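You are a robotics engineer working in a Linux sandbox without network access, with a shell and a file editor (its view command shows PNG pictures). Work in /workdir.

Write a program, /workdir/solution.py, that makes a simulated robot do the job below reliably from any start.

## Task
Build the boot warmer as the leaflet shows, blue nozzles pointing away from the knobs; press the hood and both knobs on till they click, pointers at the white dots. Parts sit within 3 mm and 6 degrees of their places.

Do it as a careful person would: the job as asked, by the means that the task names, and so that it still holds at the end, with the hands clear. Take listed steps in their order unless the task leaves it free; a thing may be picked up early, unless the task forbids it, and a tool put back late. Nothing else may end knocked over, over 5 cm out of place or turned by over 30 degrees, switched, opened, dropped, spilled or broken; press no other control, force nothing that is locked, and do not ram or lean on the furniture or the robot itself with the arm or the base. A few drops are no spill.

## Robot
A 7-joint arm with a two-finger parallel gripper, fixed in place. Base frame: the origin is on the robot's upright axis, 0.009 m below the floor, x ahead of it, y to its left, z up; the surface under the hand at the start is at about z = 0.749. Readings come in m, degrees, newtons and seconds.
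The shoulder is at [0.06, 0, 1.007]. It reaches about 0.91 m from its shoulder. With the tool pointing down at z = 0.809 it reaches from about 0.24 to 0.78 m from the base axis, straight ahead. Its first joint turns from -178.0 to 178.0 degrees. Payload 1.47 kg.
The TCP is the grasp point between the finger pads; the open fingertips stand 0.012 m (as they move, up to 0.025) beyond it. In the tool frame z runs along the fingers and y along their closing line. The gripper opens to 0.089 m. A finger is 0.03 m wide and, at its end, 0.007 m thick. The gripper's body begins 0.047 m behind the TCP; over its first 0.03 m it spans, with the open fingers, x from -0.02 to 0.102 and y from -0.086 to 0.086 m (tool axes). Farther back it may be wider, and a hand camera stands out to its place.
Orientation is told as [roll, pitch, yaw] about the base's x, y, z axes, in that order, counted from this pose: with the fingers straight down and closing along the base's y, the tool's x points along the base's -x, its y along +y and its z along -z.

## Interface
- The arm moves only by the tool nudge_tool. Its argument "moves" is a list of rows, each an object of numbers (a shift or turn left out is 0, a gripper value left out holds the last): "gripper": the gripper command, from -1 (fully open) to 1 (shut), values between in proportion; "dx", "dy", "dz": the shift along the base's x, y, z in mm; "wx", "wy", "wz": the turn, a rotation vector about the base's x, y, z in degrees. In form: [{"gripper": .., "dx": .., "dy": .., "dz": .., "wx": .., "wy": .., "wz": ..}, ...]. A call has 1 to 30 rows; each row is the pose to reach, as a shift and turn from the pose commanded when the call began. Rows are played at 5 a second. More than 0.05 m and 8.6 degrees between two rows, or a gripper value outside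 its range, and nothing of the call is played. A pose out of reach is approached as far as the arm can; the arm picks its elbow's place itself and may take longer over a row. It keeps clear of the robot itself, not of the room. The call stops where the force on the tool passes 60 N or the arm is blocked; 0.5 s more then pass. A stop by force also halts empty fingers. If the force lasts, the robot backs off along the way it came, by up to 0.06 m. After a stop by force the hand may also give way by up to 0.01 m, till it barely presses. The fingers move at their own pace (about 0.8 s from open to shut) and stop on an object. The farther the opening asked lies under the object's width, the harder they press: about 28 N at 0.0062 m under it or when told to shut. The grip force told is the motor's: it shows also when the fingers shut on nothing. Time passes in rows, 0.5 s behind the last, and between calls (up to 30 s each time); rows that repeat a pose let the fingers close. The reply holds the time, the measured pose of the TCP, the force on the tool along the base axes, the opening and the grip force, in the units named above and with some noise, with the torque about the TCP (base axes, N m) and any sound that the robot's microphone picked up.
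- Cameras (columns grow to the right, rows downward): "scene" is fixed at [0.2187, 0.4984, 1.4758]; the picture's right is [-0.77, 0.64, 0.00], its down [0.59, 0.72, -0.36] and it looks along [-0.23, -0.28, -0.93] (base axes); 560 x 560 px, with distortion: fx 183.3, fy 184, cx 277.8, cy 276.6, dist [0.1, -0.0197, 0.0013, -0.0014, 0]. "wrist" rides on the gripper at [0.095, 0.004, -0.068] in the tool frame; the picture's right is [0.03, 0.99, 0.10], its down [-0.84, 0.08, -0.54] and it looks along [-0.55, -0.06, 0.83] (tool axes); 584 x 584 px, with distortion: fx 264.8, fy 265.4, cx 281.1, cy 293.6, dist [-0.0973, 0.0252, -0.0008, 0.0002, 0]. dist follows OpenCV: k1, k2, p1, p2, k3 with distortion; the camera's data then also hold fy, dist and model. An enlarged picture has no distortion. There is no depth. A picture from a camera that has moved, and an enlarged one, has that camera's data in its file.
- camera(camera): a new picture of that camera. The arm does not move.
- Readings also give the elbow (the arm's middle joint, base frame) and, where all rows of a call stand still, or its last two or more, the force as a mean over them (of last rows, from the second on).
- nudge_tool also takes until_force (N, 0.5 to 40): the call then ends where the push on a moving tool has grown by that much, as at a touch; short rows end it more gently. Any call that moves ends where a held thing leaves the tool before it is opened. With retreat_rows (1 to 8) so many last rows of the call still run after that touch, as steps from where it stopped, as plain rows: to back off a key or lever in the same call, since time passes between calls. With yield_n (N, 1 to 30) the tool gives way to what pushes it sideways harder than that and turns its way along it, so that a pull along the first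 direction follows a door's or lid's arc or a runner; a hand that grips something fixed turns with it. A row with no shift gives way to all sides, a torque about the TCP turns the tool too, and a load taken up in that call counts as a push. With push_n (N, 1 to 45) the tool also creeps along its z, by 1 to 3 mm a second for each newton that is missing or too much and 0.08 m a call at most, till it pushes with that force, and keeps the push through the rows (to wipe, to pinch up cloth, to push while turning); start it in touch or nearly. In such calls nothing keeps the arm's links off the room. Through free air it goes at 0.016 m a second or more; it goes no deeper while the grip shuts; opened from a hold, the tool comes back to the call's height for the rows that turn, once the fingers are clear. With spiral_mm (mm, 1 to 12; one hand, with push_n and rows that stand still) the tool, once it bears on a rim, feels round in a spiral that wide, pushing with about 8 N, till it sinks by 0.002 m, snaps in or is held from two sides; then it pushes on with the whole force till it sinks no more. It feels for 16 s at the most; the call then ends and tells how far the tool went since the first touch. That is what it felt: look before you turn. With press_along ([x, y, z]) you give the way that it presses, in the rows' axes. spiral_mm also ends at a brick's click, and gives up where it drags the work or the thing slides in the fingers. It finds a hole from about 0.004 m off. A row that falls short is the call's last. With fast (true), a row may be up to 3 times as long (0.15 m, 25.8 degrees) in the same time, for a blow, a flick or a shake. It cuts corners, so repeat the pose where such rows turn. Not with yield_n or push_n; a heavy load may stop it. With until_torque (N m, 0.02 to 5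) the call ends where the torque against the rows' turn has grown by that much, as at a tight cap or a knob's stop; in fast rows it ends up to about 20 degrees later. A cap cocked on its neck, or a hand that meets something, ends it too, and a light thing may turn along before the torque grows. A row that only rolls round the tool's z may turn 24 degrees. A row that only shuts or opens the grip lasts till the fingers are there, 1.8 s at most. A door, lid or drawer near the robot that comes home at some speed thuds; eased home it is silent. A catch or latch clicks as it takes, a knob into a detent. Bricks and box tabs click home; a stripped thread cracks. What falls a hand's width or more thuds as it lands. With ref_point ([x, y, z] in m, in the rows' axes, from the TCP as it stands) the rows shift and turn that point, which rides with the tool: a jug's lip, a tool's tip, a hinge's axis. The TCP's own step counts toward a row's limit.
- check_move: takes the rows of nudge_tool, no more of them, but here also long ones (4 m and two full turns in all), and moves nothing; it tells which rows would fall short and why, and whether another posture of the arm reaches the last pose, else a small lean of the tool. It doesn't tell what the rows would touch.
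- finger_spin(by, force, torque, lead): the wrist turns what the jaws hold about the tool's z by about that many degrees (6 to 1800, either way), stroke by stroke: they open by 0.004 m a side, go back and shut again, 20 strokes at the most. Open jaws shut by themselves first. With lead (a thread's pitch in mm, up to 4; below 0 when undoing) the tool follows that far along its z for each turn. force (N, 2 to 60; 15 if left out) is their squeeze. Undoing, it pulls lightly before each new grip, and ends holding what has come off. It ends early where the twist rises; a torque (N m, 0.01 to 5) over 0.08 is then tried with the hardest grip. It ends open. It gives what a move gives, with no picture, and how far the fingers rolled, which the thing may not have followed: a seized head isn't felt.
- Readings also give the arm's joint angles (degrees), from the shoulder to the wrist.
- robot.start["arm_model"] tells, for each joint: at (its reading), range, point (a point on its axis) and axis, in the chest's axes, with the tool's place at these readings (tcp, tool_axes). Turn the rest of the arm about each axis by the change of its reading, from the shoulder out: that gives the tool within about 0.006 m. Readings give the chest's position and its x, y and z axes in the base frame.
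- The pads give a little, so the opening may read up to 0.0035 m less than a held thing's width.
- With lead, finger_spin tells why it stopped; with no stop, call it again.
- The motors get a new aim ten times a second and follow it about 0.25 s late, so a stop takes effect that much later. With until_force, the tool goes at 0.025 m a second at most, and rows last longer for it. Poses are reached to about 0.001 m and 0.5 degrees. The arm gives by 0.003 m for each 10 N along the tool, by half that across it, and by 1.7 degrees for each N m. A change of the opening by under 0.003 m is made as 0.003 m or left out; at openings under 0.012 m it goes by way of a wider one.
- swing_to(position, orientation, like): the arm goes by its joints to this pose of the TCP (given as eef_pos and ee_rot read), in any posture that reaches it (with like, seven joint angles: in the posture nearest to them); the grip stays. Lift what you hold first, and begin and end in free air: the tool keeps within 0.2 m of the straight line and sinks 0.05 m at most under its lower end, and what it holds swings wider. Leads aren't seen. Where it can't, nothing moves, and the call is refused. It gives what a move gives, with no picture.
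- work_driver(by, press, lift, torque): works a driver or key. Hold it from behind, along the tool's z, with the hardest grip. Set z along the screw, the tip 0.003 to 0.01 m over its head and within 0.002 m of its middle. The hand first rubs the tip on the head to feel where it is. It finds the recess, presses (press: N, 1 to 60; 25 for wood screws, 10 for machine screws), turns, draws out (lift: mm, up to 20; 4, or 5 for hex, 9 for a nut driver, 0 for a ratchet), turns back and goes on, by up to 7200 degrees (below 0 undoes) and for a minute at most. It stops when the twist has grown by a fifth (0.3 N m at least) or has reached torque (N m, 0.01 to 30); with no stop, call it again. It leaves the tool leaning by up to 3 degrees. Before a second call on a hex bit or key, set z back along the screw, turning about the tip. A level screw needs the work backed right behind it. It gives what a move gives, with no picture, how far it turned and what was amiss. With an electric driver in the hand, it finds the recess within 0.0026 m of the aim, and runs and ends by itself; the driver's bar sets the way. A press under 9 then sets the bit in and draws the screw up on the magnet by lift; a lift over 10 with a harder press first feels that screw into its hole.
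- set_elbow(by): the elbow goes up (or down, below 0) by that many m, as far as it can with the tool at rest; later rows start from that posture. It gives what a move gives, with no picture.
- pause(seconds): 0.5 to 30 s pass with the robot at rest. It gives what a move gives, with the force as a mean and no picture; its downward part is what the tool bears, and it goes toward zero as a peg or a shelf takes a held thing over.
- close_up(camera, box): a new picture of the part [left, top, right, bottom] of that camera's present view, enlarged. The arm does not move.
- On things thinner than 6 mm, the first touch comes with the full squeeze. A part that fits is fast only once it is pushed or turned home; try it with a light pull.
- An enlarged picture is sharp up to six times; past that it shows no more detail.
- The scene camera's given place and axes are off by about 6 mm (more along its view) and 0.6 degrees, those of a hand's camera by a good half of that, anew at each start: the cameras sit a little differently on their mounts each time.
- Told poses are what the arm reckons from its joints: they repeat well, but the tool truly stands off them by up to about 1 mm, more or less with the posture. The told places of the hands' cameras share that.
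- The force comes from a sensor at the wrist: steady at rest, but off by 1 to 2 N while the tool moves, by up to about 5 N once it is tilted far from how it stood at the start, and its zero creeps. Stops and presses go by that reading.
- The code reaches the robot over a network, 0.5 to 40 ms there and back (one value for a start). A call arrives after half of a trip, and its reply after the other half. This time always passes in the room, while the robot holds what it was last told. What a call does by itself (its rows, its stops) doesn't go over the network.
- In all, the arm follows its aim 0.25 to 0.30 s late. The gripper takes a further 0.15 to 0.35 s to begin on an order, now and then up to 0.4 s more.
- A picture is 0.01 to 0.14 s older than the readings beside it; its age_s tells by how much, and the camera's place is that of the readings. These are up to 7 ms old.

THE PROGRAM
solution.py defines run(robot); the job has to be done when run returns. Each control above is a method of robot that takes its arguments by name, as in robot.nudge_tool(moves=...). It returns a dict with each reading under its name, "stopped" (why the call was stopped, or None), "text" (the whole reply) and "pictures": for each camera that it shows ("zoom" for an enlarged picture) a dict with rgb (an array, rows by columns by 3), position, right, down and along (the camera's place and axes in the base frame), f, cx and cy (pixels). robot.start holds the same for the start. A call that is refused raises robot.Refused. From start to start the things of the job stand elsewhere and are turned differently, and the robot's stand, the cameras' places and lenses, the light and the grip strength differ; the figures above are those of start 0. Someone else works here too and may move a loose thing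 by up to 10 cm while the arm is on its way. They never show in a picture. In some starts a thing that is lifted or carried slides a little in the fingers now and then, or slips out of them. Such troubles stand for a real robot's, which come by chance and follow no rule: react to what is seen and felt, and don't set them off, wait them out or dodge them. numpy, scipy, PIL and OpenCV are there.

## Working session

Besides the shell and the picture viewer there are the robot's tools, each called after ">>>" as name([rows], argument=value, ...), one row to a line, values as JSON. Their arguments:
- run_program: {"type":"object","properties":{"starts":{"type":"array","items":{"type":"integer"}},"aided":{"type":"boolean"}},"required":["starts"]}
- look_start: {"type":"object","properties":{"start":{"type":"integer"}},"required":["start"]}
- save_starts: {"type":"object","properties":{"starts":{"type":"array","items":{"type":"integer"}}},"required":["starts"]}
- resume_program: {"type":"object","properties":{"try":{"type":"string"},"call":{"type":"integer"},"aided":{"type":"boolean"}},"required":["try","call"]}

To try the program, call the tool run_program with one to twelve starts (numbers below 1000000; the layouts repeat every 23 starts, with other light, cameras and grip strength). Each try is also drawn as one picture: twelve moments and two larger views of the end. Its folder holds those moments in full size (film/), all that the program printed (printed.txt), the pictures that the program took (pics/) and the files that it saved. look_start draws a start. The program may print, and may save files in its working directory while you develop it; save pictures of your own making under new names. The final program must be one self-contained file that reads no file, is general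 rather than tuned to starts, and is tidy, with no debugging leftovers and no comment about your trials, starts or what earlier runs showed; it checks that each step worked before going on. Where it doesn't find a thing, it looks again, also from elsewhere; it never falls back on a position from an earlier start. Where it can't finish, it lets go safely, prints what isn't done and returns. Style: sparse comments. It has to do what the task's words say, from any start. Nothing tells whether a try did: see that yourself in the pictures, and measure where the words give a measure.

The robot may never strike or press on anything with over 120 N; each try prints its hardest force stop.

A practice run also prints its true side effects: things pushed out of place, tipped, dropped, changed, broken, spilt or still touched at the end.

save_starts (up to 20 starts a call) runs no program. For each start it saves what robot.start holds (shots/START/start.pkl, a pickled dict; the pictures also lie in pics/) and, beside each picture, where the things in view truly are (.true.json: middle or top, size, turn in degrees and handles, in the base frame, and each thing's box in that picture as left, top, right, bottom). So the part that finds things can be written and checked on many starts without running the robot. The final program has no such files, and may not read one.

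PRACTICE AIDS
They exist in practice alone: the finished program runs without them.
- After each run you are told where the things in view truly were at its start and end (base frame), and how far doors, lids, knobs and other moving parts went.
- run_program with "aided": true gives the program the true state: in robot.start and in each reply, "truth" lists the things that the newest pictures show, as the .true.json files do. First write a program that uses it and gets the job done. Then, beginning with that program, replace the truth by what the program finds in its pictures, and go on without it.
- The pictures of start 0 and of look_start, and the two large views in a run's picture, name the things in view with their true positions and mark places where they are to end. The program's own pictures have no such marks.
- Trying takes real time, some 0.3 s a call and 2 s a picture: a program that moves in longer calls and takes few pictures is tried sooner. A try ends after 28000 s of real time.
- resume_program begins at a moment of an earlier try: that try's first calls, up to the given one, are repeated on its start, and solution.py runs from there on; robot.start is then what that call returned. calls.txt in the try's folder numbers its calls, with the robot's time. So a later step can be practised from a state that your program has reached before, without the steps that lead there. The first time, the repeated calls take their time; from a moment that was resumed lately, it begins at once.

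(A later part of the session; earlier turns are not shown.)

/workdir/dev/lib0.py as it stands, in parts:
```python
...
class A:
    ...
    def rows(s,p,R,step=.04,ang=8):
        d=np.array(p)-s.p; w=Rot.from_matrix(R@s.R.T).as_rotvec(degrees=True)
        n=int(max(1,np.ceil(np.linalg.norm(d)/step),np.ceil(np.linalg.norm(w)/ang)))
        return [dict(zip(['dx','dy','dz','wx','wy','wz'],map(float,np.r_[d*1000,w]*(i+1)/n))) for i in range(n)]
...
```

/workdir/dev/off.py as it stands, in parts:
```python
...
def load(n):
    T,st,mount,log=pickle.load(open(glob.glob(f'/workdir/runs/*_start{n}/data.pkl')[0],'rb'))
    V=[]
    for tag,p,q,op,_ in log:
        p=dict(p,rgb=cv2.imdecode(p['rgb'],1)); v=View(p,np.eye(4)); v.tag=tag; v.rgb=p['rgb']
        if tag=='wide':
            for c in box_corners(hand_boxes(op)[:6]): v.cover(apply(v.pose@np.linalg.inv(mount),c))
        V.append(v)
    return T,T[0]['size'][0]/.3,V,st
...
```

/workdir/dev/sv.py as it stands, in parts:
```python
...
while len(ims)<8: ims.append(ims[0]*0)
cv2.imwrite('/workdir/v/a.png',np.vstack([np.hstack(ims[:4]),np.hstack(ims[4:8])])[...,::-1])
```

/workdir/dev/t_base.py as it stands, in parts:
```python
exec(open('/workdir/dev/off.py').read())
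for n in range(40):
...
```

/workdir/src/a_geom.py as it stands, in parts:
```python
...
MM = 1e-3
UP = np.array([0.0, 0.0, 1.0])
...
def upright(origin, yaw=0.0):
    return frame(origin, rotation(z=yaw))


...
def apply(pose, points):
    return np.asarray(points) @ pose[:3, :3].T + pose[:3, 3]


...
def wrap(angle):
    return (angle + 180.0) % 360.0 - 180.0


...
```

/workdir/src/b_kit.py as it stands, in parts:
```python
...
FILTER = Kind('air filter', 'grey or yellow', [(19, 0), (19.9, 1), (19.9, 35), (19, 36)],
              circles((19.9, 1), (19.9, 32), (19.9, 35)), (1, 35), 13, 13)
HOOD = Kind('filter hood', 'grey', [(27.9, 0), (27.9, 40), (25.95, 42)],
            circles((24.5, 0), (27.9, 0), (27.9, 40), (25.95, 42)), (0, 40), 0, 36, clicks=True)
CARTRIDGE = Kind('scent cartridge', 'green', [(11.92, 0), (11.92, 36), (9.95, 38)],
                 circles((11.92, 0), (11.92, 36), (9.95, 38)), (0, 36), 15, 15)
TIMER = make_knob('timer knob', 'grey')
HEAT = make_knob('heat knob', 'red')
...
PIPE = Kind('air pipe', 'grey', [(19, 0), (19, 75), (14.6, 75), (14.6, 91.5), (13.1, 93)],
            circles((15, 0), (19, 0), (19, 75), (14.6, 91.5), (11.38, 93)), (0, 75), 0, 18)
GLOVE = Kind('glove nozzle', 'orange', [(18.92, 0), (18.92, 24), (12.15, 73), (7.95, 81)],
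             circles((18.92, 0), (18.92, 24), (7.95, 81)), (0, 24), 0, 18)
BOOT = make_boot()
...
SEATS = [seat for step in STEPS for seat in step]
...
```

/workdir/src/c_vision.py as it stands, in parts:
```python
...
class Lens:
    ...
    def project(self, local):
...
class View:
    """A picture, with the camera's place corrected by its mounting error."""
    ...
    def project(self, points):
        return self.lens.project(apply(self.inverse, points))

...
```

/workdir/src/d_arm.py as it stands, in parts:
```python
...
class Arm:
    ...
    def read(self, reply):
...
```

>>> run_program(starts=[128,129,130,131,132,133,134,135,136,137])

```text
start 128: the program ran to its end; ended at 880 s after 600 calls; force stops 0; side effects: none; picture: runs/032_start128/film.png
truly, at the start (base frame, m): blower base middle [0.435, 0.326, 0.779], turned 111.0 degrees; air pipe middle [0.578, 0.386, 0.789], turned 163.0 degrees; air pipe middle [0.111, 0.607, 0.789], turned -64.0 degrees; air pipe middle [0.551, 0.13, 0.789], turned 89.0 degrees; air pipe middle [0.624, 0.2, 0.789], turned -138.0 degrees; air pipe middle [0.151, 0.513, 0.789], turned -74.0 degrees; air pipe middle [0.644, -0.049, 0.789], turned 52.0 degrees; glove nozzle middle [0.274, 0.566, 0.783], turned 176.0 degrees; boot nozzle middle [0.238, 0.727, 0.779], turned 51.0 degrees; glove nozzle middle [0.732, 0.129, 0.783], turned -161.0 degrees; boot nozzle middle [0.5, -0.01, 0.779], turned 2.0 degrees; air filter middle [0.33, 0.239, 0.761], turned 88.0 degrees; scent cartridge middle [0.177, 0.466, 0.762], turned -120.0 degrees; filter hood middle [0.231, 0.295, 0.764], turned 151.0 degrees; timer knob middle [0.407, 0.036, 0.752], turned -68.0 degrees; heat knob middle [0.375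, 0.116, 0.752], turned -54.0 degrees
truly, at the end (base frame, m): blower base middle [0.435, 0.326, 0.779], turned 111.0 degrees; air pipe middle [0.36, 0.408, 0.844], turned 64.0 degrees; air pipe middle [0.384, 0.344, 0.844], turned 62.0 degrees; air pipe middle [0.434, 0.216, 0.918], turned 171.0 degrees; air pipe middle [0.41, 0.28, 0.844], turned -11.0 degrees; air pipe middle [0.36, 0.408, 0.918], turned 51.0 degrees; air pipe middle [0.434, 0.216, 0.844], turned -77.0 degrees; glove nozzle middle [0.409, 0.28, 0.912], turned -27.0 degrees; boot nozzle middle [0.35, 0.404, 0.982], turned 111.0 degrees; glove nozzle middle [0.384, 0.344, 0.912], turned 55.0 degrees; boot nozzle middle [0.424, 0.212, 0.982], turned 111.0 degrees; scent cartridge middle [0.484, 0.316, 0.817], turned -9.0 degrees; filter hood middle [0.511, 0.245, 0.819], turned -39.0 degrees; timer knob middle [0.457, 0.385, 0.808], turned 112.0 degrees; heat knob middle [0.434, 0.445, 0.808], turned 111.0 degrees
The boot warmer is built.

start 129: the program ran to its end; ended at 1211 s after 810 calls; force stops 0; side effects: none; picture: runs/032_start129/film.png
truly, at the start (base frame, m): blower base middle [0.435, -0.461, 0.785], turned -139.0 degrees; air pipe middle [0.403, -0.226, 0.794], turned 5.0 degrees; air pipe middle [0.182, -0.63, 0.794], turned 162.0 degrees; air pipe middle [0.848, -0.231, 0.794], turned 86.0 degrees; air pipe middle [0.129, -0.454, 0.794], turned -92.0 degrees; air pipe middle [0.658, -0.206, 0.794], turned -162.0 degrees; air pipe middle [0.133, -0.755, 0.794], turned 176.0 degrees; glove nozzle middle [0.46, -0.188, 0.788], turned 18.0 degrees; boot nozzle middle [0.301, -0.605, 0.785], turned 9.0 degrees; glove nozzle middle [0.261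, -0.238, 0.788], turned -37.0 degrees; boot nozzle middle [0.573, -0.228, 0.785], turned -53.0 degrees; air filter middle [0.379, -0.279, 0.766], turned -177.0 degrees; scent cartridge middle [0.202, -0.307, 0.767], turned 158.0 degrees; filter hood middle [0.308, -0.341, 0.769], turned 165.0 degrees; timer knob middle [0.084, -0.553, 0.758], turned -150.0 degrees; heat knob middle [0.24, -0.325, 0.758], turned 169.0 degrees
truly, at the end (base frame, m): blower base middle [0.435, -0.461, 0.785], turned -139.0 degrees; air pipe middle [0.54, -0.424, 0.923], turned -119.0 degrees; air pipe middle [0.436, -0.515, 0.849], turned 53.0 degrees; air pipe middle [0.385, -0.56, 0.849], turned -37.0 degrees; air pipe middle [0.386, -0.56, 0.923], turned 129.0 degrees; air pipe middle [0.488, -0.47, 0.849], turned -166.0 degrees; air pipe middle [0.54, -0.424, 0.849], turned 157.0 degrees; glove nozzle middle [0.436, -0.515, 0.917], turned 21.0 degrees; boot nozzle middle [0.547, -0.432, 0.987], turned -139.0 degrees; glove nozzle middle [0.488, -0.469, 0.917], turned 49.0 degrees; boot nozzle middle [0.392, -0.568, 0.987], turned -140.0 degrees; air filter middle [0.485, -0.363, 0.821], turned 44.0 degrees; scent cartridge middle [0.429, -0.413, 0.823], turned 19.0 degrees; filter hood middle [0.485, -0.362, 0.824], turned 147.0 degrees; timer knob middle [0.373, -0.461, 0.813], turned -139.0 degrees; heat knob middle [0.325, -0.503, 0.813], turned -137.0 degrees
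Looking again: the filter hood is not where it was.
Looking again: the part slipped out of the fingers.
Looking again: the part slipped out of the fingers.
The boot warmer is built.

start 130: the program ran to its end; ended at 1060 s after 739 calls; force stops 0; side effects: none; picture: runs/032_start130/film.png
truly, at the start (base frame, m): blower base middle [0.466, 0.325, 0.779], turned -57.0 degrees; air pipe middle [0.192, 0.501, 0.789], turned 153.0 degrees; air pipe middle [0.214, 0.728, 0.789], turned 76.0 degrees; air pipe middle [0.357, 0.687, 0.789], turned -42.0 degrees; air pipe middle [0.345, 0.212, 0.789], turned -63.0 degrees; air pipe middle [0.599, 0.03, 0.789], turned -17.0 degrees; air pipe middle [0.384, 0.541, 0.789], turned -148.0 degrees; glove nozzle middle [0.648, -0.001, 0.783], turned 126.0 degrees; boot nozzle middle [0.277, 0.247, 0.779], turned 79.0 degrees; glove nozzle middle [0.68, 0.112, 0.783], turned 53.0 degrees; boot nozzle middle [0.61, 0.168, 0.779], turned 125.0 degrees; air filter middle [0.313, 0.317, 0.759], turned 118.0 degrees; scent cartridge middle [0.221, 0.445, 0.76], turned 100.0 degrees; filter hood middle [0.225, 0.328, 0.762], turned -49.0 degrees; timer knob middle [0.351, 0.128, 0.749], turned 147.0 degrees; heat knob middle [0.468, 0.037, 0.749], turned 167.0 degrees
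truly, at the end (base frame, m): blower base middle [0.466, 0.325, 0.779], turned -57.0 degrees; air pipe middle [0.443, 0.446, 0.93], turned 112.0 degrees; air pipe middle [0.484, 0.381, 0.849], turned 169.0 degrees; air pipe middle [0.442, 0.445, 0.849], turned 20.0 degrees; air pipe middle [0.565, 0.257, 0.93], turned -90.0 degrees; air pipe middle [0.525, 0.319, 0.849], turned -74.0 degrees; air pipe middle [0.566, 0.256, 0.849], turned -129.0 degrees; glove nozzle middle [0.524, 0.319, 0.924], turned 143.0 degrees; boot nozzle middle [0.453, 0.452, 1.0], turned -57.0 degrees; glove nozzle middle [0.484, 0.382, 0.924], turned 42.0 degrees; boot nozzle middle [0.576, 0.263, 1.0], turned -61.0 degrees; air filter middle [0.366, 0.396, 0.819], turned 61.0 degrees; scent cartridge middle [0.412, 0.326, 0.82], turned 58.0 degrees; filter hood middle [0.367, 0.395, 0.822], turned 15.0 degrees; timer knob middle [0.456, 0.258, 0.81], turned -58.0 degrees; heat knob middle [0.495, 0.199, 0.81], turned -56.0 degrees
Looking again: the part shifted in the fingers.
Looking again: the part slipped out of the fingers.
The boot warmer is built.

start 131: the program ran to its end; ended at 838 s after 587 calls; force stops 0; side effects: none; picture: runs/032_start131/film.png
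truly, at the start (base frame, m): blower base middle [0.524, -0.033, 0.77], turned -93.0 degrees; air pipe middle [0.423, 0.293, 0.779], turned -161.0 degrees; air pipe middle [0.526, 0.323, 0.779], turned 59.0 degrees; air pipe middle [0.406, 0.193, 0.779], turned -138.0 degrees; air pipe middle [0.681, -0.082, 0.779], turned -6.0 degrees; air pipe middle [0.558, -0.448, 0.779], turned 91.0 degrees; air pipe middle [0.545, 0.202, 0.779], turned 60.0 degrees; glove nozzle middle [0.469, -0.437, 0.773], turned 137.0 degrees; boot nozzle middle [0.757, 0.247, 0.77], turned -152.0 degrees; glove nozzle middle [0.369, -0.193, 0.773], turned -20.0 degrees; boot nozzle middle [0.635, -0.275, 0.77], turned -87.0 degrees; air filter middle [0.324, -0.011, 0.751], turned -149.0 degrees; scent cartridge middle [0.558, -0.22, 0.752], turned 116.0 degrees; filter hood middle [0.489, 0.442, 0.754], turned 158.0 degrees; timer knob middle [0.464, -0.275, 0.743], turned -165.0 degrees; heat knob middle [0.351, -0.11, 0.743], turned 49.0 degrees
truly, at the end (base frame, m): blower base middle [0.524, -0.033, 0.77], turned -93.0 degrees; air pipe middle [0.561, -0.137, 0.907], turned -179.0 degrees; air pipe middle [0.563, -0.069, 0.834], turned 87.0 degrees; air pipe middle [0.57, 0.066, 0.907], turned -114.0 degrees; air pipe middle [0.57, 0.067, 0.834], turned -128.0 degrees; air pipe middle [0.561, -0.137, 0.834], turned 13.0 degrees; air pipe middle [0.567, -0.001, 0.834], turned -17.0 degrees; glove nozzle middle [0.563, -0.069, 0.901], turned 45.0 degrees; boot nozzle middle [0.573, -0.137, 0.97], turned -93.0 degrees; glove nozzle middle [0.567, -0.001, 0.901], turned -38.0 degrees; boot nozzle middle [0.58, 0.066, 0.97], turned -93.0 degrees; scent cartridge middle [0.485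, -0.004, 0.808], turned 69.0 degrees; filter hood middle [0.488, 0.07, 0.809], turned 111.0 degrees; timer knob middle [0.481, -0.078, 0.798], turned -91.0 degrees; heat knob middle [0.479, -0.141, 0.798], turned -92.0 degrees
The boot warmer is built.

start 132: the program ran to its end; ended at 899 s after 630 calls; force stops 0; side effects: none; picture: runs/032_start132/film.png
truly, at the start (base frame, m): blower base middle [0.365, 0.468, 0.78], turned -39.0 degrees; air pipe middle [0.177, 0.319, 0.79], turned 50.0 degrees; air pipe middle [0.089, 0.548, 0.79], turned -150.0 degrees; air pipe middle [0.123, 0.417, 0.79], turned 10.0 degrees; air pipe middle [0.55, 0.158, 0.79], turned 3.0 degrees; air pipe middle [0.702, 0.344, 0.79], turned 37.0 degrees; air pipe middle [0.741, 0.284, 0.79], turned -72.0 degrees; glove nozzle middle [0.533, 0.087, 0.784], turned -68.0 degrees; boot nozzle middle [0.019, 0.62, 0.78], turned -16.0 degrees; glove nozzle middle [0.237, 0.636, 0.784], turned 32.0 degrees; boot nozzle middle [0.598, 0.292, 0.78], turned 111.0 degrees; air filter middle [0.351, 0.306, 0.76], turned -138.0 degrees; scent cartridge middle [0.525, 0.344, 0.761], turned 161.0 degrees; filter hood middle [0.31, 0.237, 0.763], turned 75.0 degrees; timer knob middle [0.471, 0.276, 0.751], turned 178.0 degrees; heat knob middle [0.4, 0.136, 0.751], turned -125.0 degrees
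truly, at the end (base frame, m): blower base middle [0.365, 0.468, 0.78], turned -39.0 degrees; air pipe middle [0.479, 0.434, 0.927], turned 161.0 degrees; air pipe middle [0.479, 0.434, 0.848], turned -159.0 degrees; air pipe middle [0.307, 0.572, 0.927], turned -13.0 degrees; air pipe middle [0.421, 0.48, 0.848], turned 54.0 degrees; air pipe middle [0.364, 0.526, 0.848], turned 163.0 degrees; air pipe middle [0.307, 0.572, 0.848], turned 25.0 degrees; glove nozzle middle [0.422, 0.481, 0.92], turned -92.0 degrees; boot nozzle middle [0.487, 0.443, 0.995], turned -39.0 degrees; glove nozzle middle [0.364, 0.526, 0.92], turned 144.0 degrees; boot nozzle middle [0.315, 0.582, 0.995], turned -40.0 degrees; air filter middle [0.252, 0.503, 0.819], turned -177.0 degrees; scent cartridge middle [0.315, 0.453, 0.82], turned 123.0 degrees; filter hood middle [0.252, 0.503, 0.822], turned -144.0 degrees; timer knob middle [0.376, 0.403, 0.81], turned -40.0 degrees; heat knob middle [0.429, 0.36, 0.81], turned -39.0 degrees
Looking again: the fingers missed the timer knob.
The boot warmer is built.

start 133: the program ran to its end; ended at 915 s after 619 calls; force stops 0; side effects: none; picture: runs/032_start133/film.png
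truly, at the start (base frame, m): blower base middle [0.672, 0.027, 0.787], turned -85.0 degrees; air pipe middle [0.423, -0.119, 0.797], turned 14.0 degrees; air pipe middle [0.548, 0.285, 0.797], turned -63.0 degrees; air pipe middle [0.432, -0.279, 0.797], turned 45.0 degrees; air pipe middle [0.453, 0.271, 0.797], turned -158.0 degrees; air pipe middle [0.541, -0.309, 0.797], turned -127.0 degrees; air pipe middle [0.676, 0.299, 0.797], turned 53.0 degrees; glove nozzle middle [0.814, 0.292, 0.791], turned -29.0 degrees; boot nozzle middle [0.678, -0.414, 0.787], turned 139.0 degrees; glove nozzle middle [0.862, 0.17, 0.791], turned 11.0 degrees; boot nozzle middle [0.61, -0.306, 0.787], turned 24.0 degrees; air filter middle [0.514, 0.147, 0.767], turned -170.0 degrees; scent cartridge middle [0.692, -0.204, 0.768], turned 114.0 degrees; filter hood middle [0.432, 0.002, 0.77], turned -57.0 degrees; timer knob middle [0.514, -0.219, 0.758], turned -63.0 degrees; heat knob middle [0.507, -0.118, 0.758], turned 135.0 degrees
truly, at the end (base frame, m): blower base middle [0.672, 0.028, 0.787], turned -85.0 degrees; air pipe middle [0.707, 0.141, 0.935], turned -131.0 degrees; air pipe middle [0.719, -0.005, 0.856], turned -147.0 degrees; air pipe middle [0.725, -0.078, 0.935], turned 154.0 degrees; air pipe middle [0.713, 0.068, 0.856], turned -93.0 degrees; air pipe middle [0.707, 0.141, 0.856], turned 28.0 degrees; air pipe middle [0.726, -0.078, 0.856], turned -32.0 degrees; glove nozzle middle [0.713, 0.068, 0.929], turned -99.0 degrees; boot nozzle middle [0.737, -0.076, 1.004], turned -85.0 degrees; glove nozzle middle [0.719, -0.005, 0.929], turned 121.0 degrees; boot nozzle middle [0.719, 0.142, 1.004], turned -86.0 degrees; air filter middle [0.618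, 0.134, 0.826], turned 106.0 degrees; scent cartridge middle [0.626, 0.053, 0.827], turned 30.0 degrees; filter hood middle [0.618, 0.134, 0.829], turned 23.0 degrees; timer knob middle [0.632, -0.027, 0.818], turned -84.0 degrees; heat knob middle [0.638, -0.095, 0.818], turned -85.0 degrees
The boot warmer is built.

start 134: the program ran to its end; ended at 761 s after 531 calls; force stops 0; side effects: none; picture: runs/032_start134/film.png
truly, at the start (base frame, m): blower base middle [0.51, 0.328, 0.774], turned -29.0 degrees; air pipe middle [0.754, 0.027, 0.784], turned 177.0 degrees; air pipe middle [0.581, 0.078, 0.784], turned 104.0 degrees; air pipe middle [0.298, 0.51, 0.784], turned 0.0 degrees; air pipe middle [0.568, 0.486, 0.784], turned -75.0 degrees; air pipe middle [0.262, 0.592, 0.784], turned -57.0 degrees; air pipe middle [0.396, 0.558, 0.784], turned 179.0 degrees; glove nozzle middle [0.394, 0.209, 0.778], turned 45.0 degrees; boot nozzle middle [0.664, -0.015, 0.774], turned -22.0 degrees; glove nozzle middle [0.757, 0.196, 0.778], turned -112.0 degrees; boot nozzle middle [0.218, 0.46, 0.774], turned -93.0 degrees; air filter middle [0.372, 0.142, 0.754], turned 147.0 degrees; scent cartridge middle [0.305, 0.642, 0.755], turned -158.0 degrees; filter hood middle [0.227, 0.351, 0.757], turned -166.0 degrees; timer knob middle [0.507, 0.148, 0.745], turned -39.0 degrees; heat knob middle [0.535, 0.004, 0.745], turned 41.0 degrees
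truly, at the end (base frame, m): blower base middle [0.51, 0.328, 0.774], turned -29.0 degrees; air pipe middle [0.563, 0.348, 0.842], turned 163.0 degrees; air pipe middle [0.437, 0.421, 0.92], turned -134.0 degrees; air pipe middle [0.628, 0.313, 0.92], turned -14.0 degrees; air pipe middle [0.627, 0.313, 0.842], turned -44.0 degrees; air pipe middle [0.436, 0.421, 0.842], turned -11.0 degrees; air pipe middle [0.5, 0.384, 0.842], turned 149.0 degrees; glove nozzle middle [0.5, 0.385, 0.914], turned -149.0 degrees; boot nozzle middle [0.634, 0.323, 0.988], turned -30.0 degrees; glove nozzle middle [0.564, 0.349, 0.914], turned -51.0 degrees; boot nozzle middle [0.442, 0.431, 0.988], turned -27.0 degrees; scent cartridge middle [0.463, 0.305, 0.815], turned 172.0 degrees; filter hood middle [0.393, 0.344, 0.816], turned -165.0 degrees; timer knob middle [0.532, 0.265, 0.804], turned -31.0 degrees; heat knob middle [0.591, 0.232, 0.804], turned -29.0 degrees
The boot warmer is built.

start 135: the program ran to its end; ended at 900 s after 622 calls; force stops 0; side effects: none; picture: runs/032_start135/film.png
truly, at the start (base frame, m): blower base middle [0.494, 0.01, 0.782], turned -84.0 degrees; air pipe middle [0.321, 0.067, 0.791], turned 85.0 degrees; air pipe middle [0.435, 0.344, 0.791], turned 153.0 degrees; air pipe middle [0.66, 0.34, 0.791], turned 1.0 degrees; air pipe middle [0.585, -0.223, 0.791], turned -148.0 degrees; air pipe middle [0.641, -0.055, 0.791], turned 6.0 degrees; air pipe middle [0.711, -0.326, 0.791], turned 60.0 degrees; glove nozzle middle [0.505, 0.315, 0.785], turned -33.0 degrees; boot nozzle middle [0.575, 0.35, 0.782], turned 139.0 degrees; glove nozzle middle [0.474, 0.459, 0.785], turned 120.0 degrees; boot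 nozzle middle [0.374, -0.277, 0.782], turned 78.0 degrees; air filter middle [0.344, -0.115, 0.763], turned 142.0 degrees; scent cartridge middle [0.288, 0.215, 0.764], turned -144.0 degrees; filter hood middle [0.722, 0.202, 0.766], turned -50.0 degrees; timer knob middle [0.275, -0.102, 0.754], turned -151.0 degrees; heat knob middle [0.316, -0.224, 0.754], turned -29.0 degrees
truly, at the end (base frame, m): blower base middle [0.494, 0.01, 0.782], turned -84.0 degrees; air pipe middle [0.525, 0.118, 0.922], turned 106.0 degrees; air pipe middle [0.546, -0.089, 0.922], turned 84.0 degrees; air pipe middle [0.539, -0.02, 0.847], turned -83.0 degrees; air pipe middle [0.533, 0.049, 0.847], turned 129.0 degrees; air pipe middle [0.525, 0.118, 0.847], turned -48.0 degrees; air pipe middle [0.547, -0.089, 0.847], turned 96.0 degrees; glove nozzle middle [0.532, 0.049, 0.916], turned 19.0 degrees; boot nozzle middle [0.557, -0.088, 0.987], turned -84.0 degrees; glove nozzle middle [0.539, -0.02, 0.916], turned 67.0 degrees; boot nozzle middle [0.536, 0.119, 0.987], turned -84.0 degrees; air filter middle [0.441, 0.11, 0.819], turned -47.0 degrees; scent cartridge middle [0.45, 0.034, 0.82], turned 147.0 degrees; filter hood middle [0.442, 0.11, 0.822], turned 18.0 degrees; timer knob middle [0.458, -0.042, 0.811], turned -82.0 degrees; heat knob middle [0.465, -0.106, 0.811], turned -86.0 degrees
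Looking again: the filter hood is not where it was.
The boot warmer is built.

start 136: the program ran to its end; ended at 865 s after 598 calls; force stops 0; side effects: none; picture: runs/032_start136/film.png
truly, at the start (base frame, m): blower base middle [0.425, 0.449, 0.785], turned -26.0 degrees; air pipe middle [0.273, 0.668, 0.795], turned -61.0 degrees; air pipe middle [0.074, 0.528, 0.795], turned -11.0 degrees; air pipe middle [0.645, 0.248, 0.795], turned 88.0 degrees; air pipe middle [0.138, 0.638, 0.795], turned -121.0 degrees; air pipe middle [0.699, 0.2, 0.795], turned 2.0 degrees; air pipe middle [0.756, 0.285, 0.795], turned 68.0 degrees; glove nozzle middle [0.156, 0.526, 0.788], turned -9.0 degrees; boot nozzle middle [0.158, 0.776, 0.784], turned 75.0 degrees; glove nozzle middle [0.571, 0.211, 0.788], turned -118.0 degrees; boot nozzle middle [0.43, 0.276, 0.784], turned -55.0 degrees; air filter middle [0.306, 0.349, 0.765], turned -53.0 degrees; scent cartridge middle [0.229, 0.375, 0.766], turned -36.0 degrees; filter hood middle [0.216, 0.564, 0.768], turned -144.0 degrees; timer knob middle [0.518, 0.158, 0.756], turned 106.0 degrees; heat knob middle [0.338, 0.278, 0.756], turned 58.0 degrees
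truly, at the end (base frame, m): blower base middle [0.425, 0.449, 0.785], turned -26.0 degrees; air pipe middle [0.477, 0.472, 0.853], turned -11.0 degrees; air pipe middle [0.346, 0.537, 0.931], turned -24.0 degrees; air pipe middle [0.542, 0.441, 0.931], turned 167.0 degrees; air pipe middle [0.346, 0.537, 0.853], turned -116.0 degrees; air pipe middle [0.412, 0.505, 0.853], turned 6.0 degrees; air pipe middle [0.542, 0.441, 0.853], turned 42.0 degrees; glove nozzle middle [0.412, 0.504, 0.924], turned 87.0 degrees; boot nozzle middle [0.548, 0.451, 0.999], turned -28.0 degrees; glove nozzle middle [0.477, 0.473, 0.924], turned -99.0 degrees; boot nozzle middle [0.352, 0.547, 0.999], turned -24.0 degrees; scent cartridge middle [0.38, 0.423, 0.824], turned -62.0 degrees; filter hood middle [0.308, 0.457, 0.826], turned -111.0 degrees; timer knob middle [0.451, 0.388, 0.815], turned -27.0 degrees; heat knob middle [0.512, 0.359, 0.815], turned -26.0 degrees
Looking again: the boot nozzle is not where it was.
The boot warmer is built.

start 137: the program ran to its end; ended at 928 s after 635 calls; force stops 0; side effects: none; picture: runs/032_start137/film.png
truly, at the start (base frame, m): blower base middle [0.42, 0.388, 0.776], turned -29.0 degrees; air pipe middle [0.437, 0.139, 0.786], turned -123.0 degrees; air pipe middle [0.509, 0.517, 0.786], turned -66.0 degrees; air pipe middle [0.026, 0.654, 0.786], turned -64.0 degrees; air pipe middle [0.215, 0.338, 0.786], turned 23.0 degrees; air pipe middle [0.222, 0.435, 0.786], turned 71.0 degrees; air pipe middle [0.794, 0.146, 0.786], turned -171.0 degrees; glove nozzle middle [0.559, 0.06, 0.78], turned 27.0 degrees; boot nozzle middle [0.153, 0.647, 0.776], turned 106.0 degrees; glove nozzle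 middle [0.615, 0.305, 0.78], turned -30.0 degrees; boot nozzle middle [0.252, 0.601, 0.776], turned 38.0 degrees; air filter middle [0.383, 0.24, 0.758], turned -156.0 degrees; scent cartridge middle [0.351, 0.169, 0.759], turned 25.0 degrees; filter hood middle [0.407, 0.62, 0.761], turned 153.0 degrees; timer knob middle [0.499, 0.059, 0.749], turned 41.0 degrees; heat knob middle [0.575, 0.233, 0.749], turned -18.0 degrees
truly, at the end (base frame, m): blower base middle [0.432, 0.416, 0.776], turned -30.0 degrees; air pipe middle [0.543, 0.401, 0.915], turned -18.0 degrees; air pipe middle [0.483, 0.436, 0.841], turned -156.0 degrees; air pipe middle [0.423, 0.47, 0.841], turned 86.0 degrees; air pipe middle [0.363, 0.504, 0.915], turned 9.0 degrees; air pipe middle [0.363, 0.504, 0.841], turned 42.0 degrees; air pipe middle [0.543, 0.401, 0.841], turned -141.0 degrees; glove nozzle middle [0.423, 0.47, 0.909], turned 117.0 degrees; boot nozzle middle [0.549, 0.411, 0.979], turned -30.0 degrees; glove nozzle middle [0.483, 0.436, 0.909], turned 75.0 degrees; boot nozzle middle [0.369, 0.514, 0.979], turned -30.0 degrees; scent cartridge middle [0.388, 0.395, 0.814], turned -5.0 degrees; filter hood middle [0.322, 0.432, 0.816], turned -86.0 degrees; timer knob middle [0.453, 0.357, 0.805], turned -28.0 degrees; heat knob middle [0.508, 0.325, 0.805], turned -30.0 degrees
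Looking again: the base is not where it was.
The boot warmer is built.
```

```bash
cd /workdir; ls runs/032_start129 runs/032_start129/film; sed -n '60,66p' runs/032_start129/calls.txt | cut -c1-250; grep -l "truly" -r runs/032_start129 | head; grep -c -i "snap" runs/032_start1*/calls.txt
```

```text
runs/032_start129:
calls.txt
film
film.png
pics
printed.txt
solution.py

runs/032_start129/film:
00_0s.png
01_31s.png
02_71s.png
03_150s.png
04_214s.png
05_296s.png
06_407s.png
07_563s.png
08_737s.png
09_923s.png
10_1081s.png
11_1211s.png
60 71.3 s nudge_tool
61 72.2 s nudge_tool
62 72.3 s camera
63 97.0 s nudge_tool
64 100.9 s swing_to
65 101.6 s nudge_tool
66 102.6 s nudge_tool
runs/032_start128/calls.txt:0
runs/032_start129/calls.txt:0
runs/032_start130/calls.txt:0
runs/032_start131/calls.txt:0
runs/032_start132/calls.txt:0
runs/032_start133/calls.txt:0
runs/032_start134/calls.txt:0
runs/032_start135/calls.txt:0
runs/032_start136/calls.txt:0
runs/032_start137/calls.txt:0
```

View /workdir/runs/032_start130/film.png

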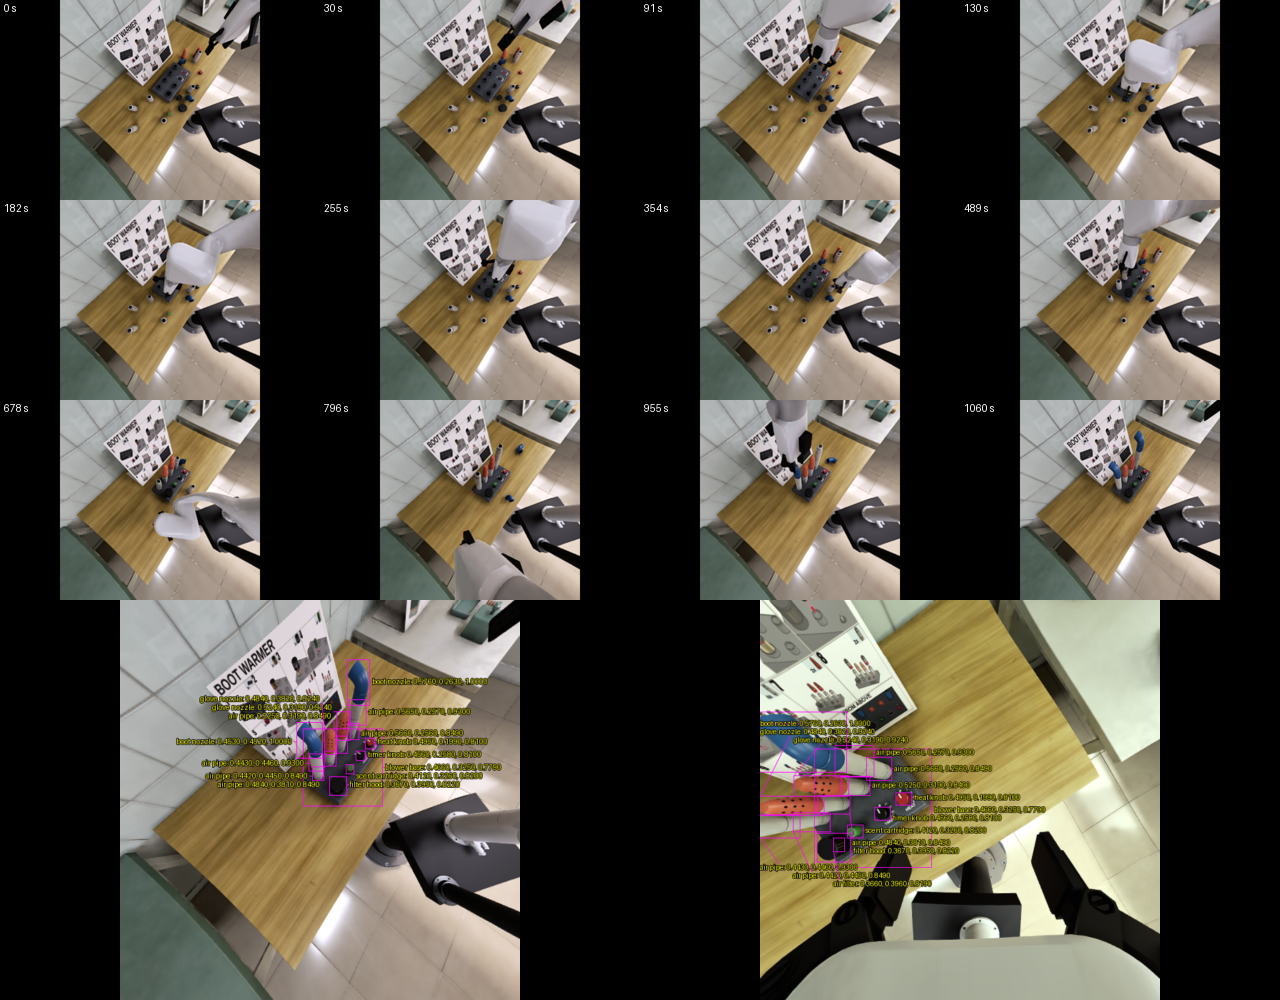

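```bash
cd /workdir && cat > dev/end032.txt <<'E'
128 B 435 326 779 111;p 360 408 844;p 384 344 844;p 434 216 918;p 410 280 844;p 360 408 918;p 434 216 844;g 409 280 912;b 350 404 982 111;g 384 344 912;b 424 212 982 111;c 484 316 817;h 511 245 819;t 457 385 808 112;k 434 445 808 111
129 B 435 -461 785 -139;p 540 -424 923;p 436 -515 849;p 385 -560 849;p 386 -560 923;p 488 -470 849;p 540 -424 849;g 436 -515 917;b 547 -432 987 -139;g 488 -469 917;b 392 -568 987 -140;f 485 -363 821;c 429 -413 823;h 485 -362 824;t 373 -461 813 -139;k 325 -503 813 -137
130 B 466 325 779 -57;p 443 446 930;p 484 381 849;p 442 445 849;p 565 257 930;p 525 319 849;p 566 256 849;g 524 319 924;b 453 452 1000 -57;g 484 382 924;b 576 263 1000 -61;f 366 396 819;c 412 326 820;h 367 395 822;t 456 258 810 -58;k 495 199 810 -56
131 B 524 -33 770 -93;p 561 -137 907;p 563 -69 834;p 570 66 907;p 570 67 834;p 561 -137 834;p 567 -1 834;g 563 -69 901;b 573 -137 970 -93;g 567 -1 901;b 580 66 970 -93;c 485 -4 808;h 488 70 809;t 481 -78 798 -91;k 479 -141 798 -92
132 B 365 468 780 -39;p 479 434 927;p 479 434 848;p 307 572 927;p 421 480 848;p 364 526 848;p 307 572 848;g 422 481 920;b 487 443 995 -39;g 364 526 920;b 315 582 995 -40;f 252 503 819;c 315 453 820;h 252 503 822;t 376 403 810 -40;k 429 360 810 -39
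133 B 672 28 787 -85;p 707 141 935;p 719 -5 856;p 725 -78 935;p 713 68 856;p 707 141 856;p 726 -78 856;g 713 68 929;b 737 -76 1004 -85;g 719 -5 929;b 719 142 1004 -86;f 618 134 826;c 626 53 827;h 618 134 829;t 632 -27 818 -84;k 638 -95 818 -85
134 B 510 328 774 -29;p 563 348 842;p 437 421 920;p 628 313 920;p 627 313 842;p 436 421 842;p 500 384 842;g 500 385 914;b 634 323 988 -30;g 564 349 914;b 442 431 988 -27;c 463 305 815;h 393 344 816;t 532 265 804 -31;k 591 232 804 -29
135 B 494 10 782 -84;p 525 118 922;p 546 -89 922;p 539 -20 847;p 533 49 847;p 525 118 847;p 547 -89 847;g 532 49 916;b 557 -88 987 -84;g 539 -20 916;b 536 119 987 -84;f 441 110 819;c 450 34 820;h 442 110 822;t 458 -42 811 -82;k 465 -106 811 -86
136 B 425 449 785 -26;p 477 472 853;p 346 537 931;p 542 441 931;p 346 537 853;p 412 505 853;p 542 441 853;g 412 504 924;b 548 451 999 -28;g 477 473 924;b 352 547 999 -24;c 380 423 824;h 308 457 826;t 451 388 815 -27;k 512 359 815 -26
137 B 432 416 776 -30;p 543 401 915;p 483 436 841;p 423 470 841;p 363 504 915;p 363 504 841;p 543 401 841;g 423 470 909;b 549 411 979 -30;g 483 436 909;b 369 514 979 -30;c 388 395 814;h 322 432 816;t 453 357 805 -28;k 508 325 805 -30
E
cat > dev/judge.py <<'E'
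exec(open('/workdir/dev/off.py').read())
from scipy.optimize import least_squares
K=dict(p=PIPE,g=GLOVE,b=BOOT,f=FILTER,c=CARTRIDGE,h=HOOD,t=TIMER,k=HEAT); ims=[]
for ln in open(sys.argv[1]):
    n,_,rest=ln.strip().partition(' '); rows=[r.split() for r in rest.split(';')]; B=np.array(rows[0][1:],float)
    def errs(x):
        P=upright(B[:3]+x[2:5],B[3]+x[0]); out=[]; used=[]
        for r in rows[1:]:
            k=K[r[0]]; c=[(np.array(r[1:4],float)-apply(P,(np.array(s[1])+k.middle+(0,11.4*(k is BOOT),-37))*x[1]),s) for s in SEATS if s[0] is k]
            e,s=min(c,key=lambda e:np.linalg.norm(e[0])); out.append(e); used.append(s)
        assert len(set(used))==len(used); return np.array(out)
    x=least_squares(lambda x:errs(x).ravel(),[0,1,0,0,0],bounds=([-.5,.9,-.5,-.5,-.5],[.5,1.1,.5,.5,.5])).x; e=errs(x); d=np.linalg.norm(e,axis=1)
    print(n,'listed',len(e),'worst %.1f mm (%s)'%(d.max(),rows[1+d.argmax()][0]),'turns',[int(wrap(float(r[4])-B[3])) for r in rows[1:] if len(r)>4],'rise',{r[0]:round(float(v[2]),1) for r,v in zip(rows[1:],e) if r[0] in 'htkc'})
    d=sorted(glob.glob(f'/workdir/runs/*_start{n}'))[-1]; best=None
    for f in sorted(glob.glob(d+'/pics/*_wrist.json'))[-7:]:
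        w=json.load(open(f)); w['rgb']=cv2.imread(f[:-4]+'png'); w['dist']=np.array(w['dist']); px=View(w).project(B[:3]*MM+.07*UP); m=np.linalg.norm(px-(290,190))
        if best is None or m<best[0]: best=(m,w['rgb'],px)
    im=cv2.resize(cv2.getRectSubPix(best[1],(300,300),tuple(map(float,best[2]))),(380,380),interpolation=cv2.INTER_CUBIC); cv2.putText(im,n,(5,370),0,.8,(0,255,255),2); ims.append(im)
ims+=[ims[0]*0]*(-len(ims)%5); cv2.imwrite('/workdir/v/a.png',np.vstack([np.hstack(ims[i:i+5]) for i in range(0,len(ims),5)]))
E
python dev/judge.py dev/end032.txt; ls runs/032_start128/pics | wc -l
```

```text
128 listed 14 worst 1.1 mm (t) turns [0, 0, 1, 0] rise {'c': 0.1, 'h': 0.2, 't': 1.0, 'k': 1.0}
129 listed 15 worst 1.1 mm (c) turns [0, -1, 0, 2] rise {'c': 0.6, 'h': -0.4, 't': 0.4, 'k': 0.4}
130 listed 15 worst 1.5 mm (p) turns [0, -4, -1, 1] rise {'c': 0.1, 'h': -0.1, 't': 0.9, 'k': 0.9}
131 listed 14 worst 1.2 mm (b) turns [0, 0, 2, 1] rise {'c': 0.6, 'h': -0.3, 't': 0.4, 'k': 0.4}
132 listed 15 worst 1.5 mm (g) turns [0, -1, -1, 0] rise {'c': 0.4, 'h': 0.4, 't': 1.0, 'k': 1.0}
133 listed 15 worst 1.5 mm (b) turns [0, -1, 1, 0] rise {'c': -0.4, 'h': -0.5, 't': 1.1, 'k': 1.1}
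134 listed 14 worst 1.5 mm (c) turns [-1, 2, -2, 0] rise {'c': 1.4, 'h': 0.3, 't': 0.9, 'k': 0.9}
135 listed 15 worst 1.1 mm (k) turns [0, 0, 2, -2] rise {'c': -0.2, 'h': -0.1, 't': 0.8, 'k': 0.8}
136 listed 14 worst 1.1 mm (h) turns [-2, 2, -1, 0] rise {'c': -0.5, 'h': -0.5, 't': 1.0, 'k': 1.0}
137 listed 14 worst 1.1 mm (k) turns [0, 0, 2, 0] rise {'c': 0.0, 'h': 0.1, 't': 0.9, 'k': 0.9}
174
```

View /workdir/v/a.png

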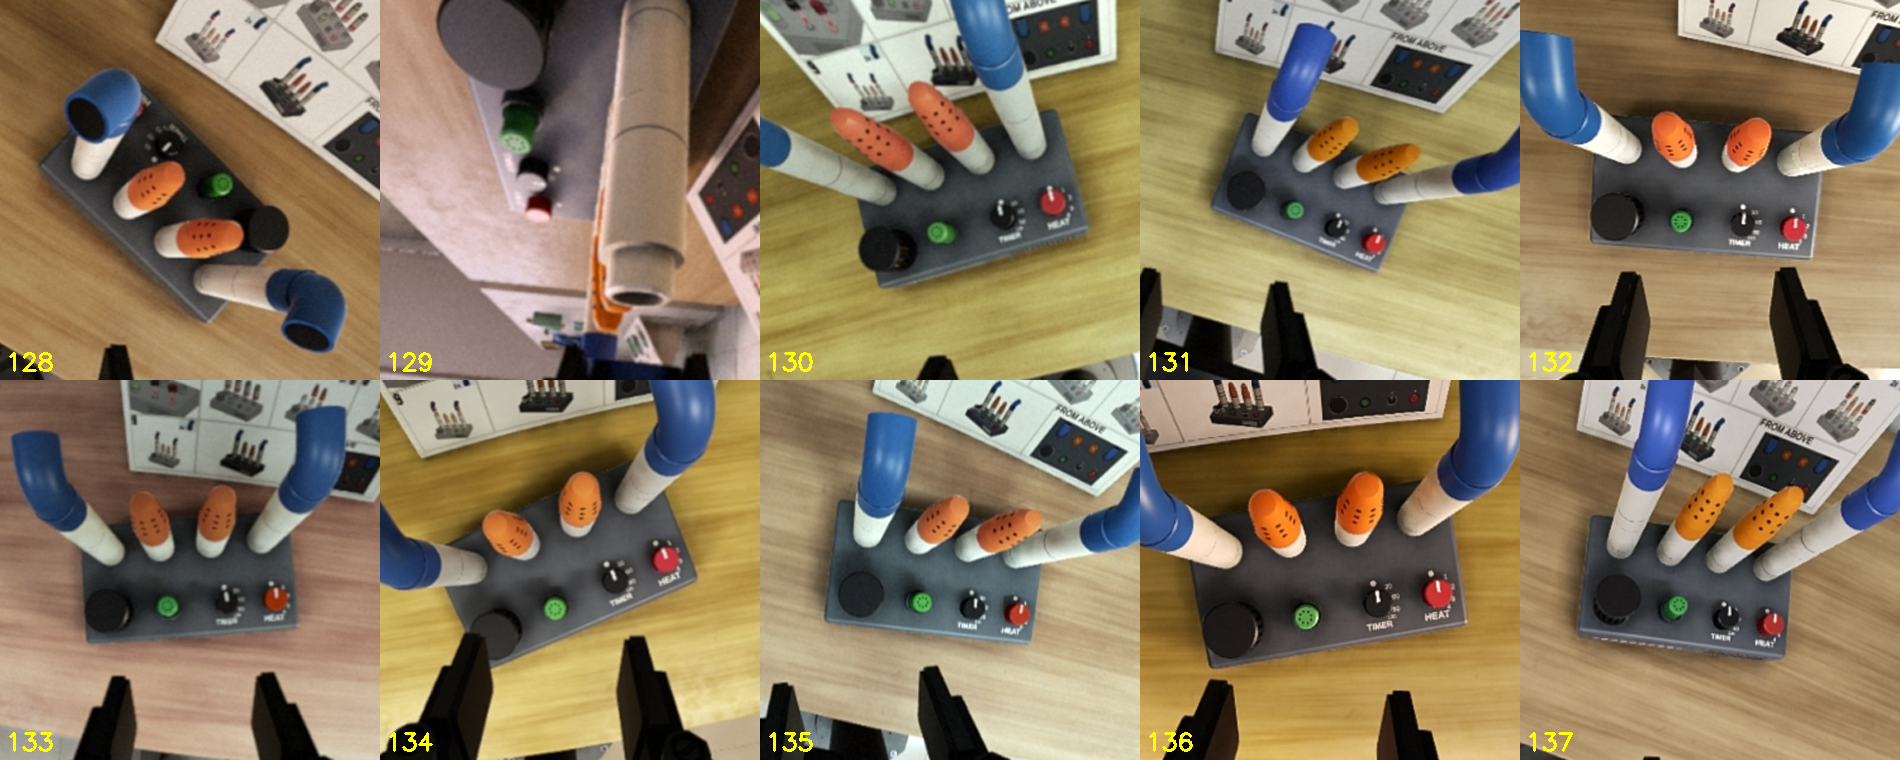

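View /workdir/runs/032_start129/film.png

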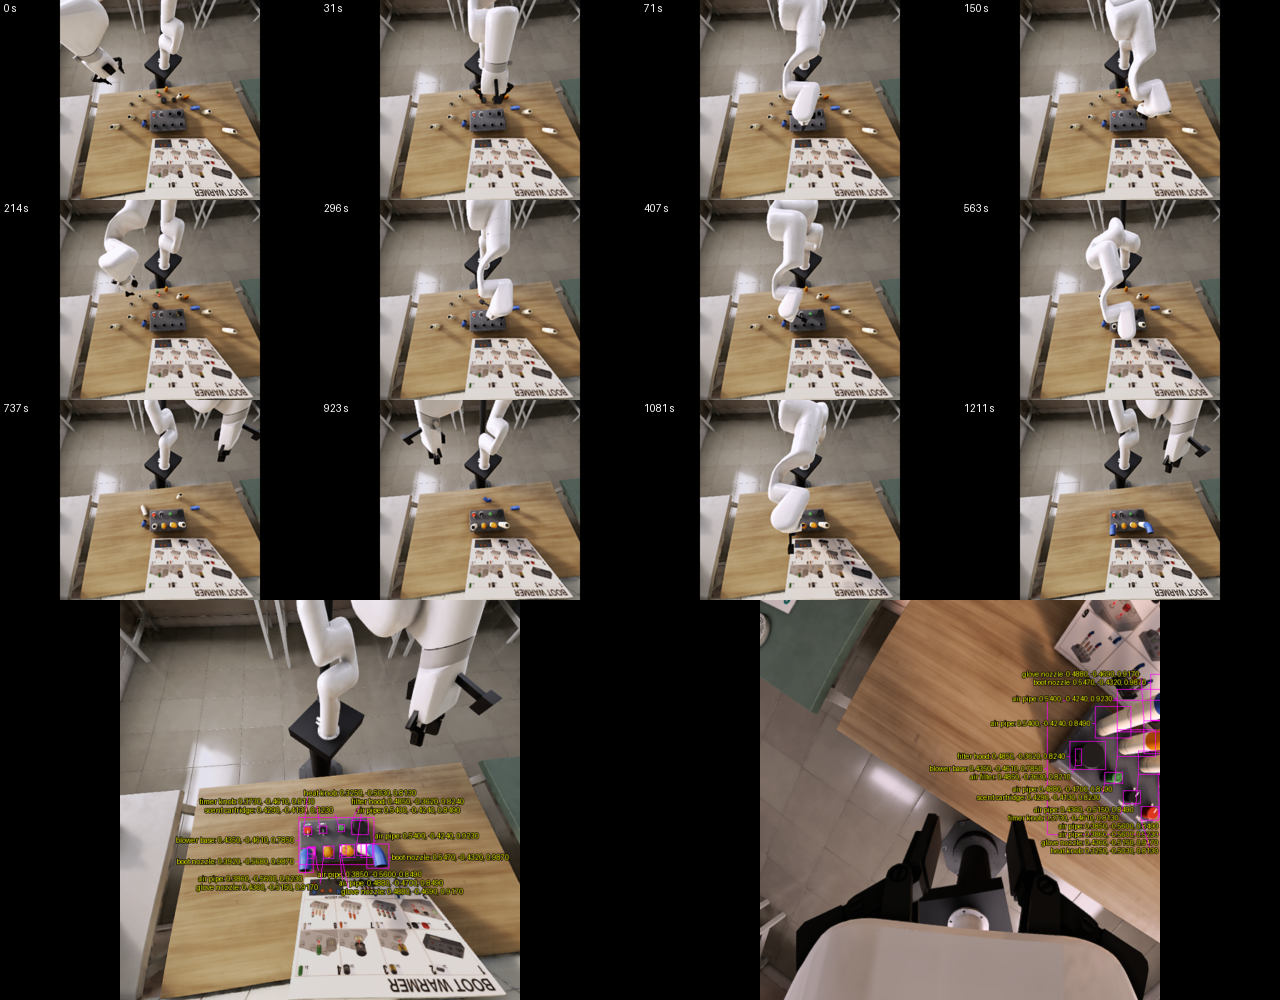

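```bash
cd /workdir && python - <<'E'
import glob,cv2,numpy as np
rows=[]
for n in (128,131,134,136,137):
    z=sorted(glob.glob(f'runs/032_start{n}/pics/*zoom*.png'))
    ims=[cv2.resize(cv2.imread(z[i]),(300,300)) for i in (2,4,6)]; cv2.putText(ims[0],str(n),(5,25),0,.8,(0,255,255),2); rows.append(np.vstack(ims))
cv2.imwrite('v/b.png',np.hstack(rows))
E
md5sum solution.py runs/032_start137/solution.py dev/final_v1.py
```

```text
a156bdf37ae5738decc005f89132cb04  solution.py
a156bdf37ae5738decc005f89132cb04  runs/032_start137/solution.py
a156bdf37ae5738decc005f89132cb04  dev/final_v1.py
```

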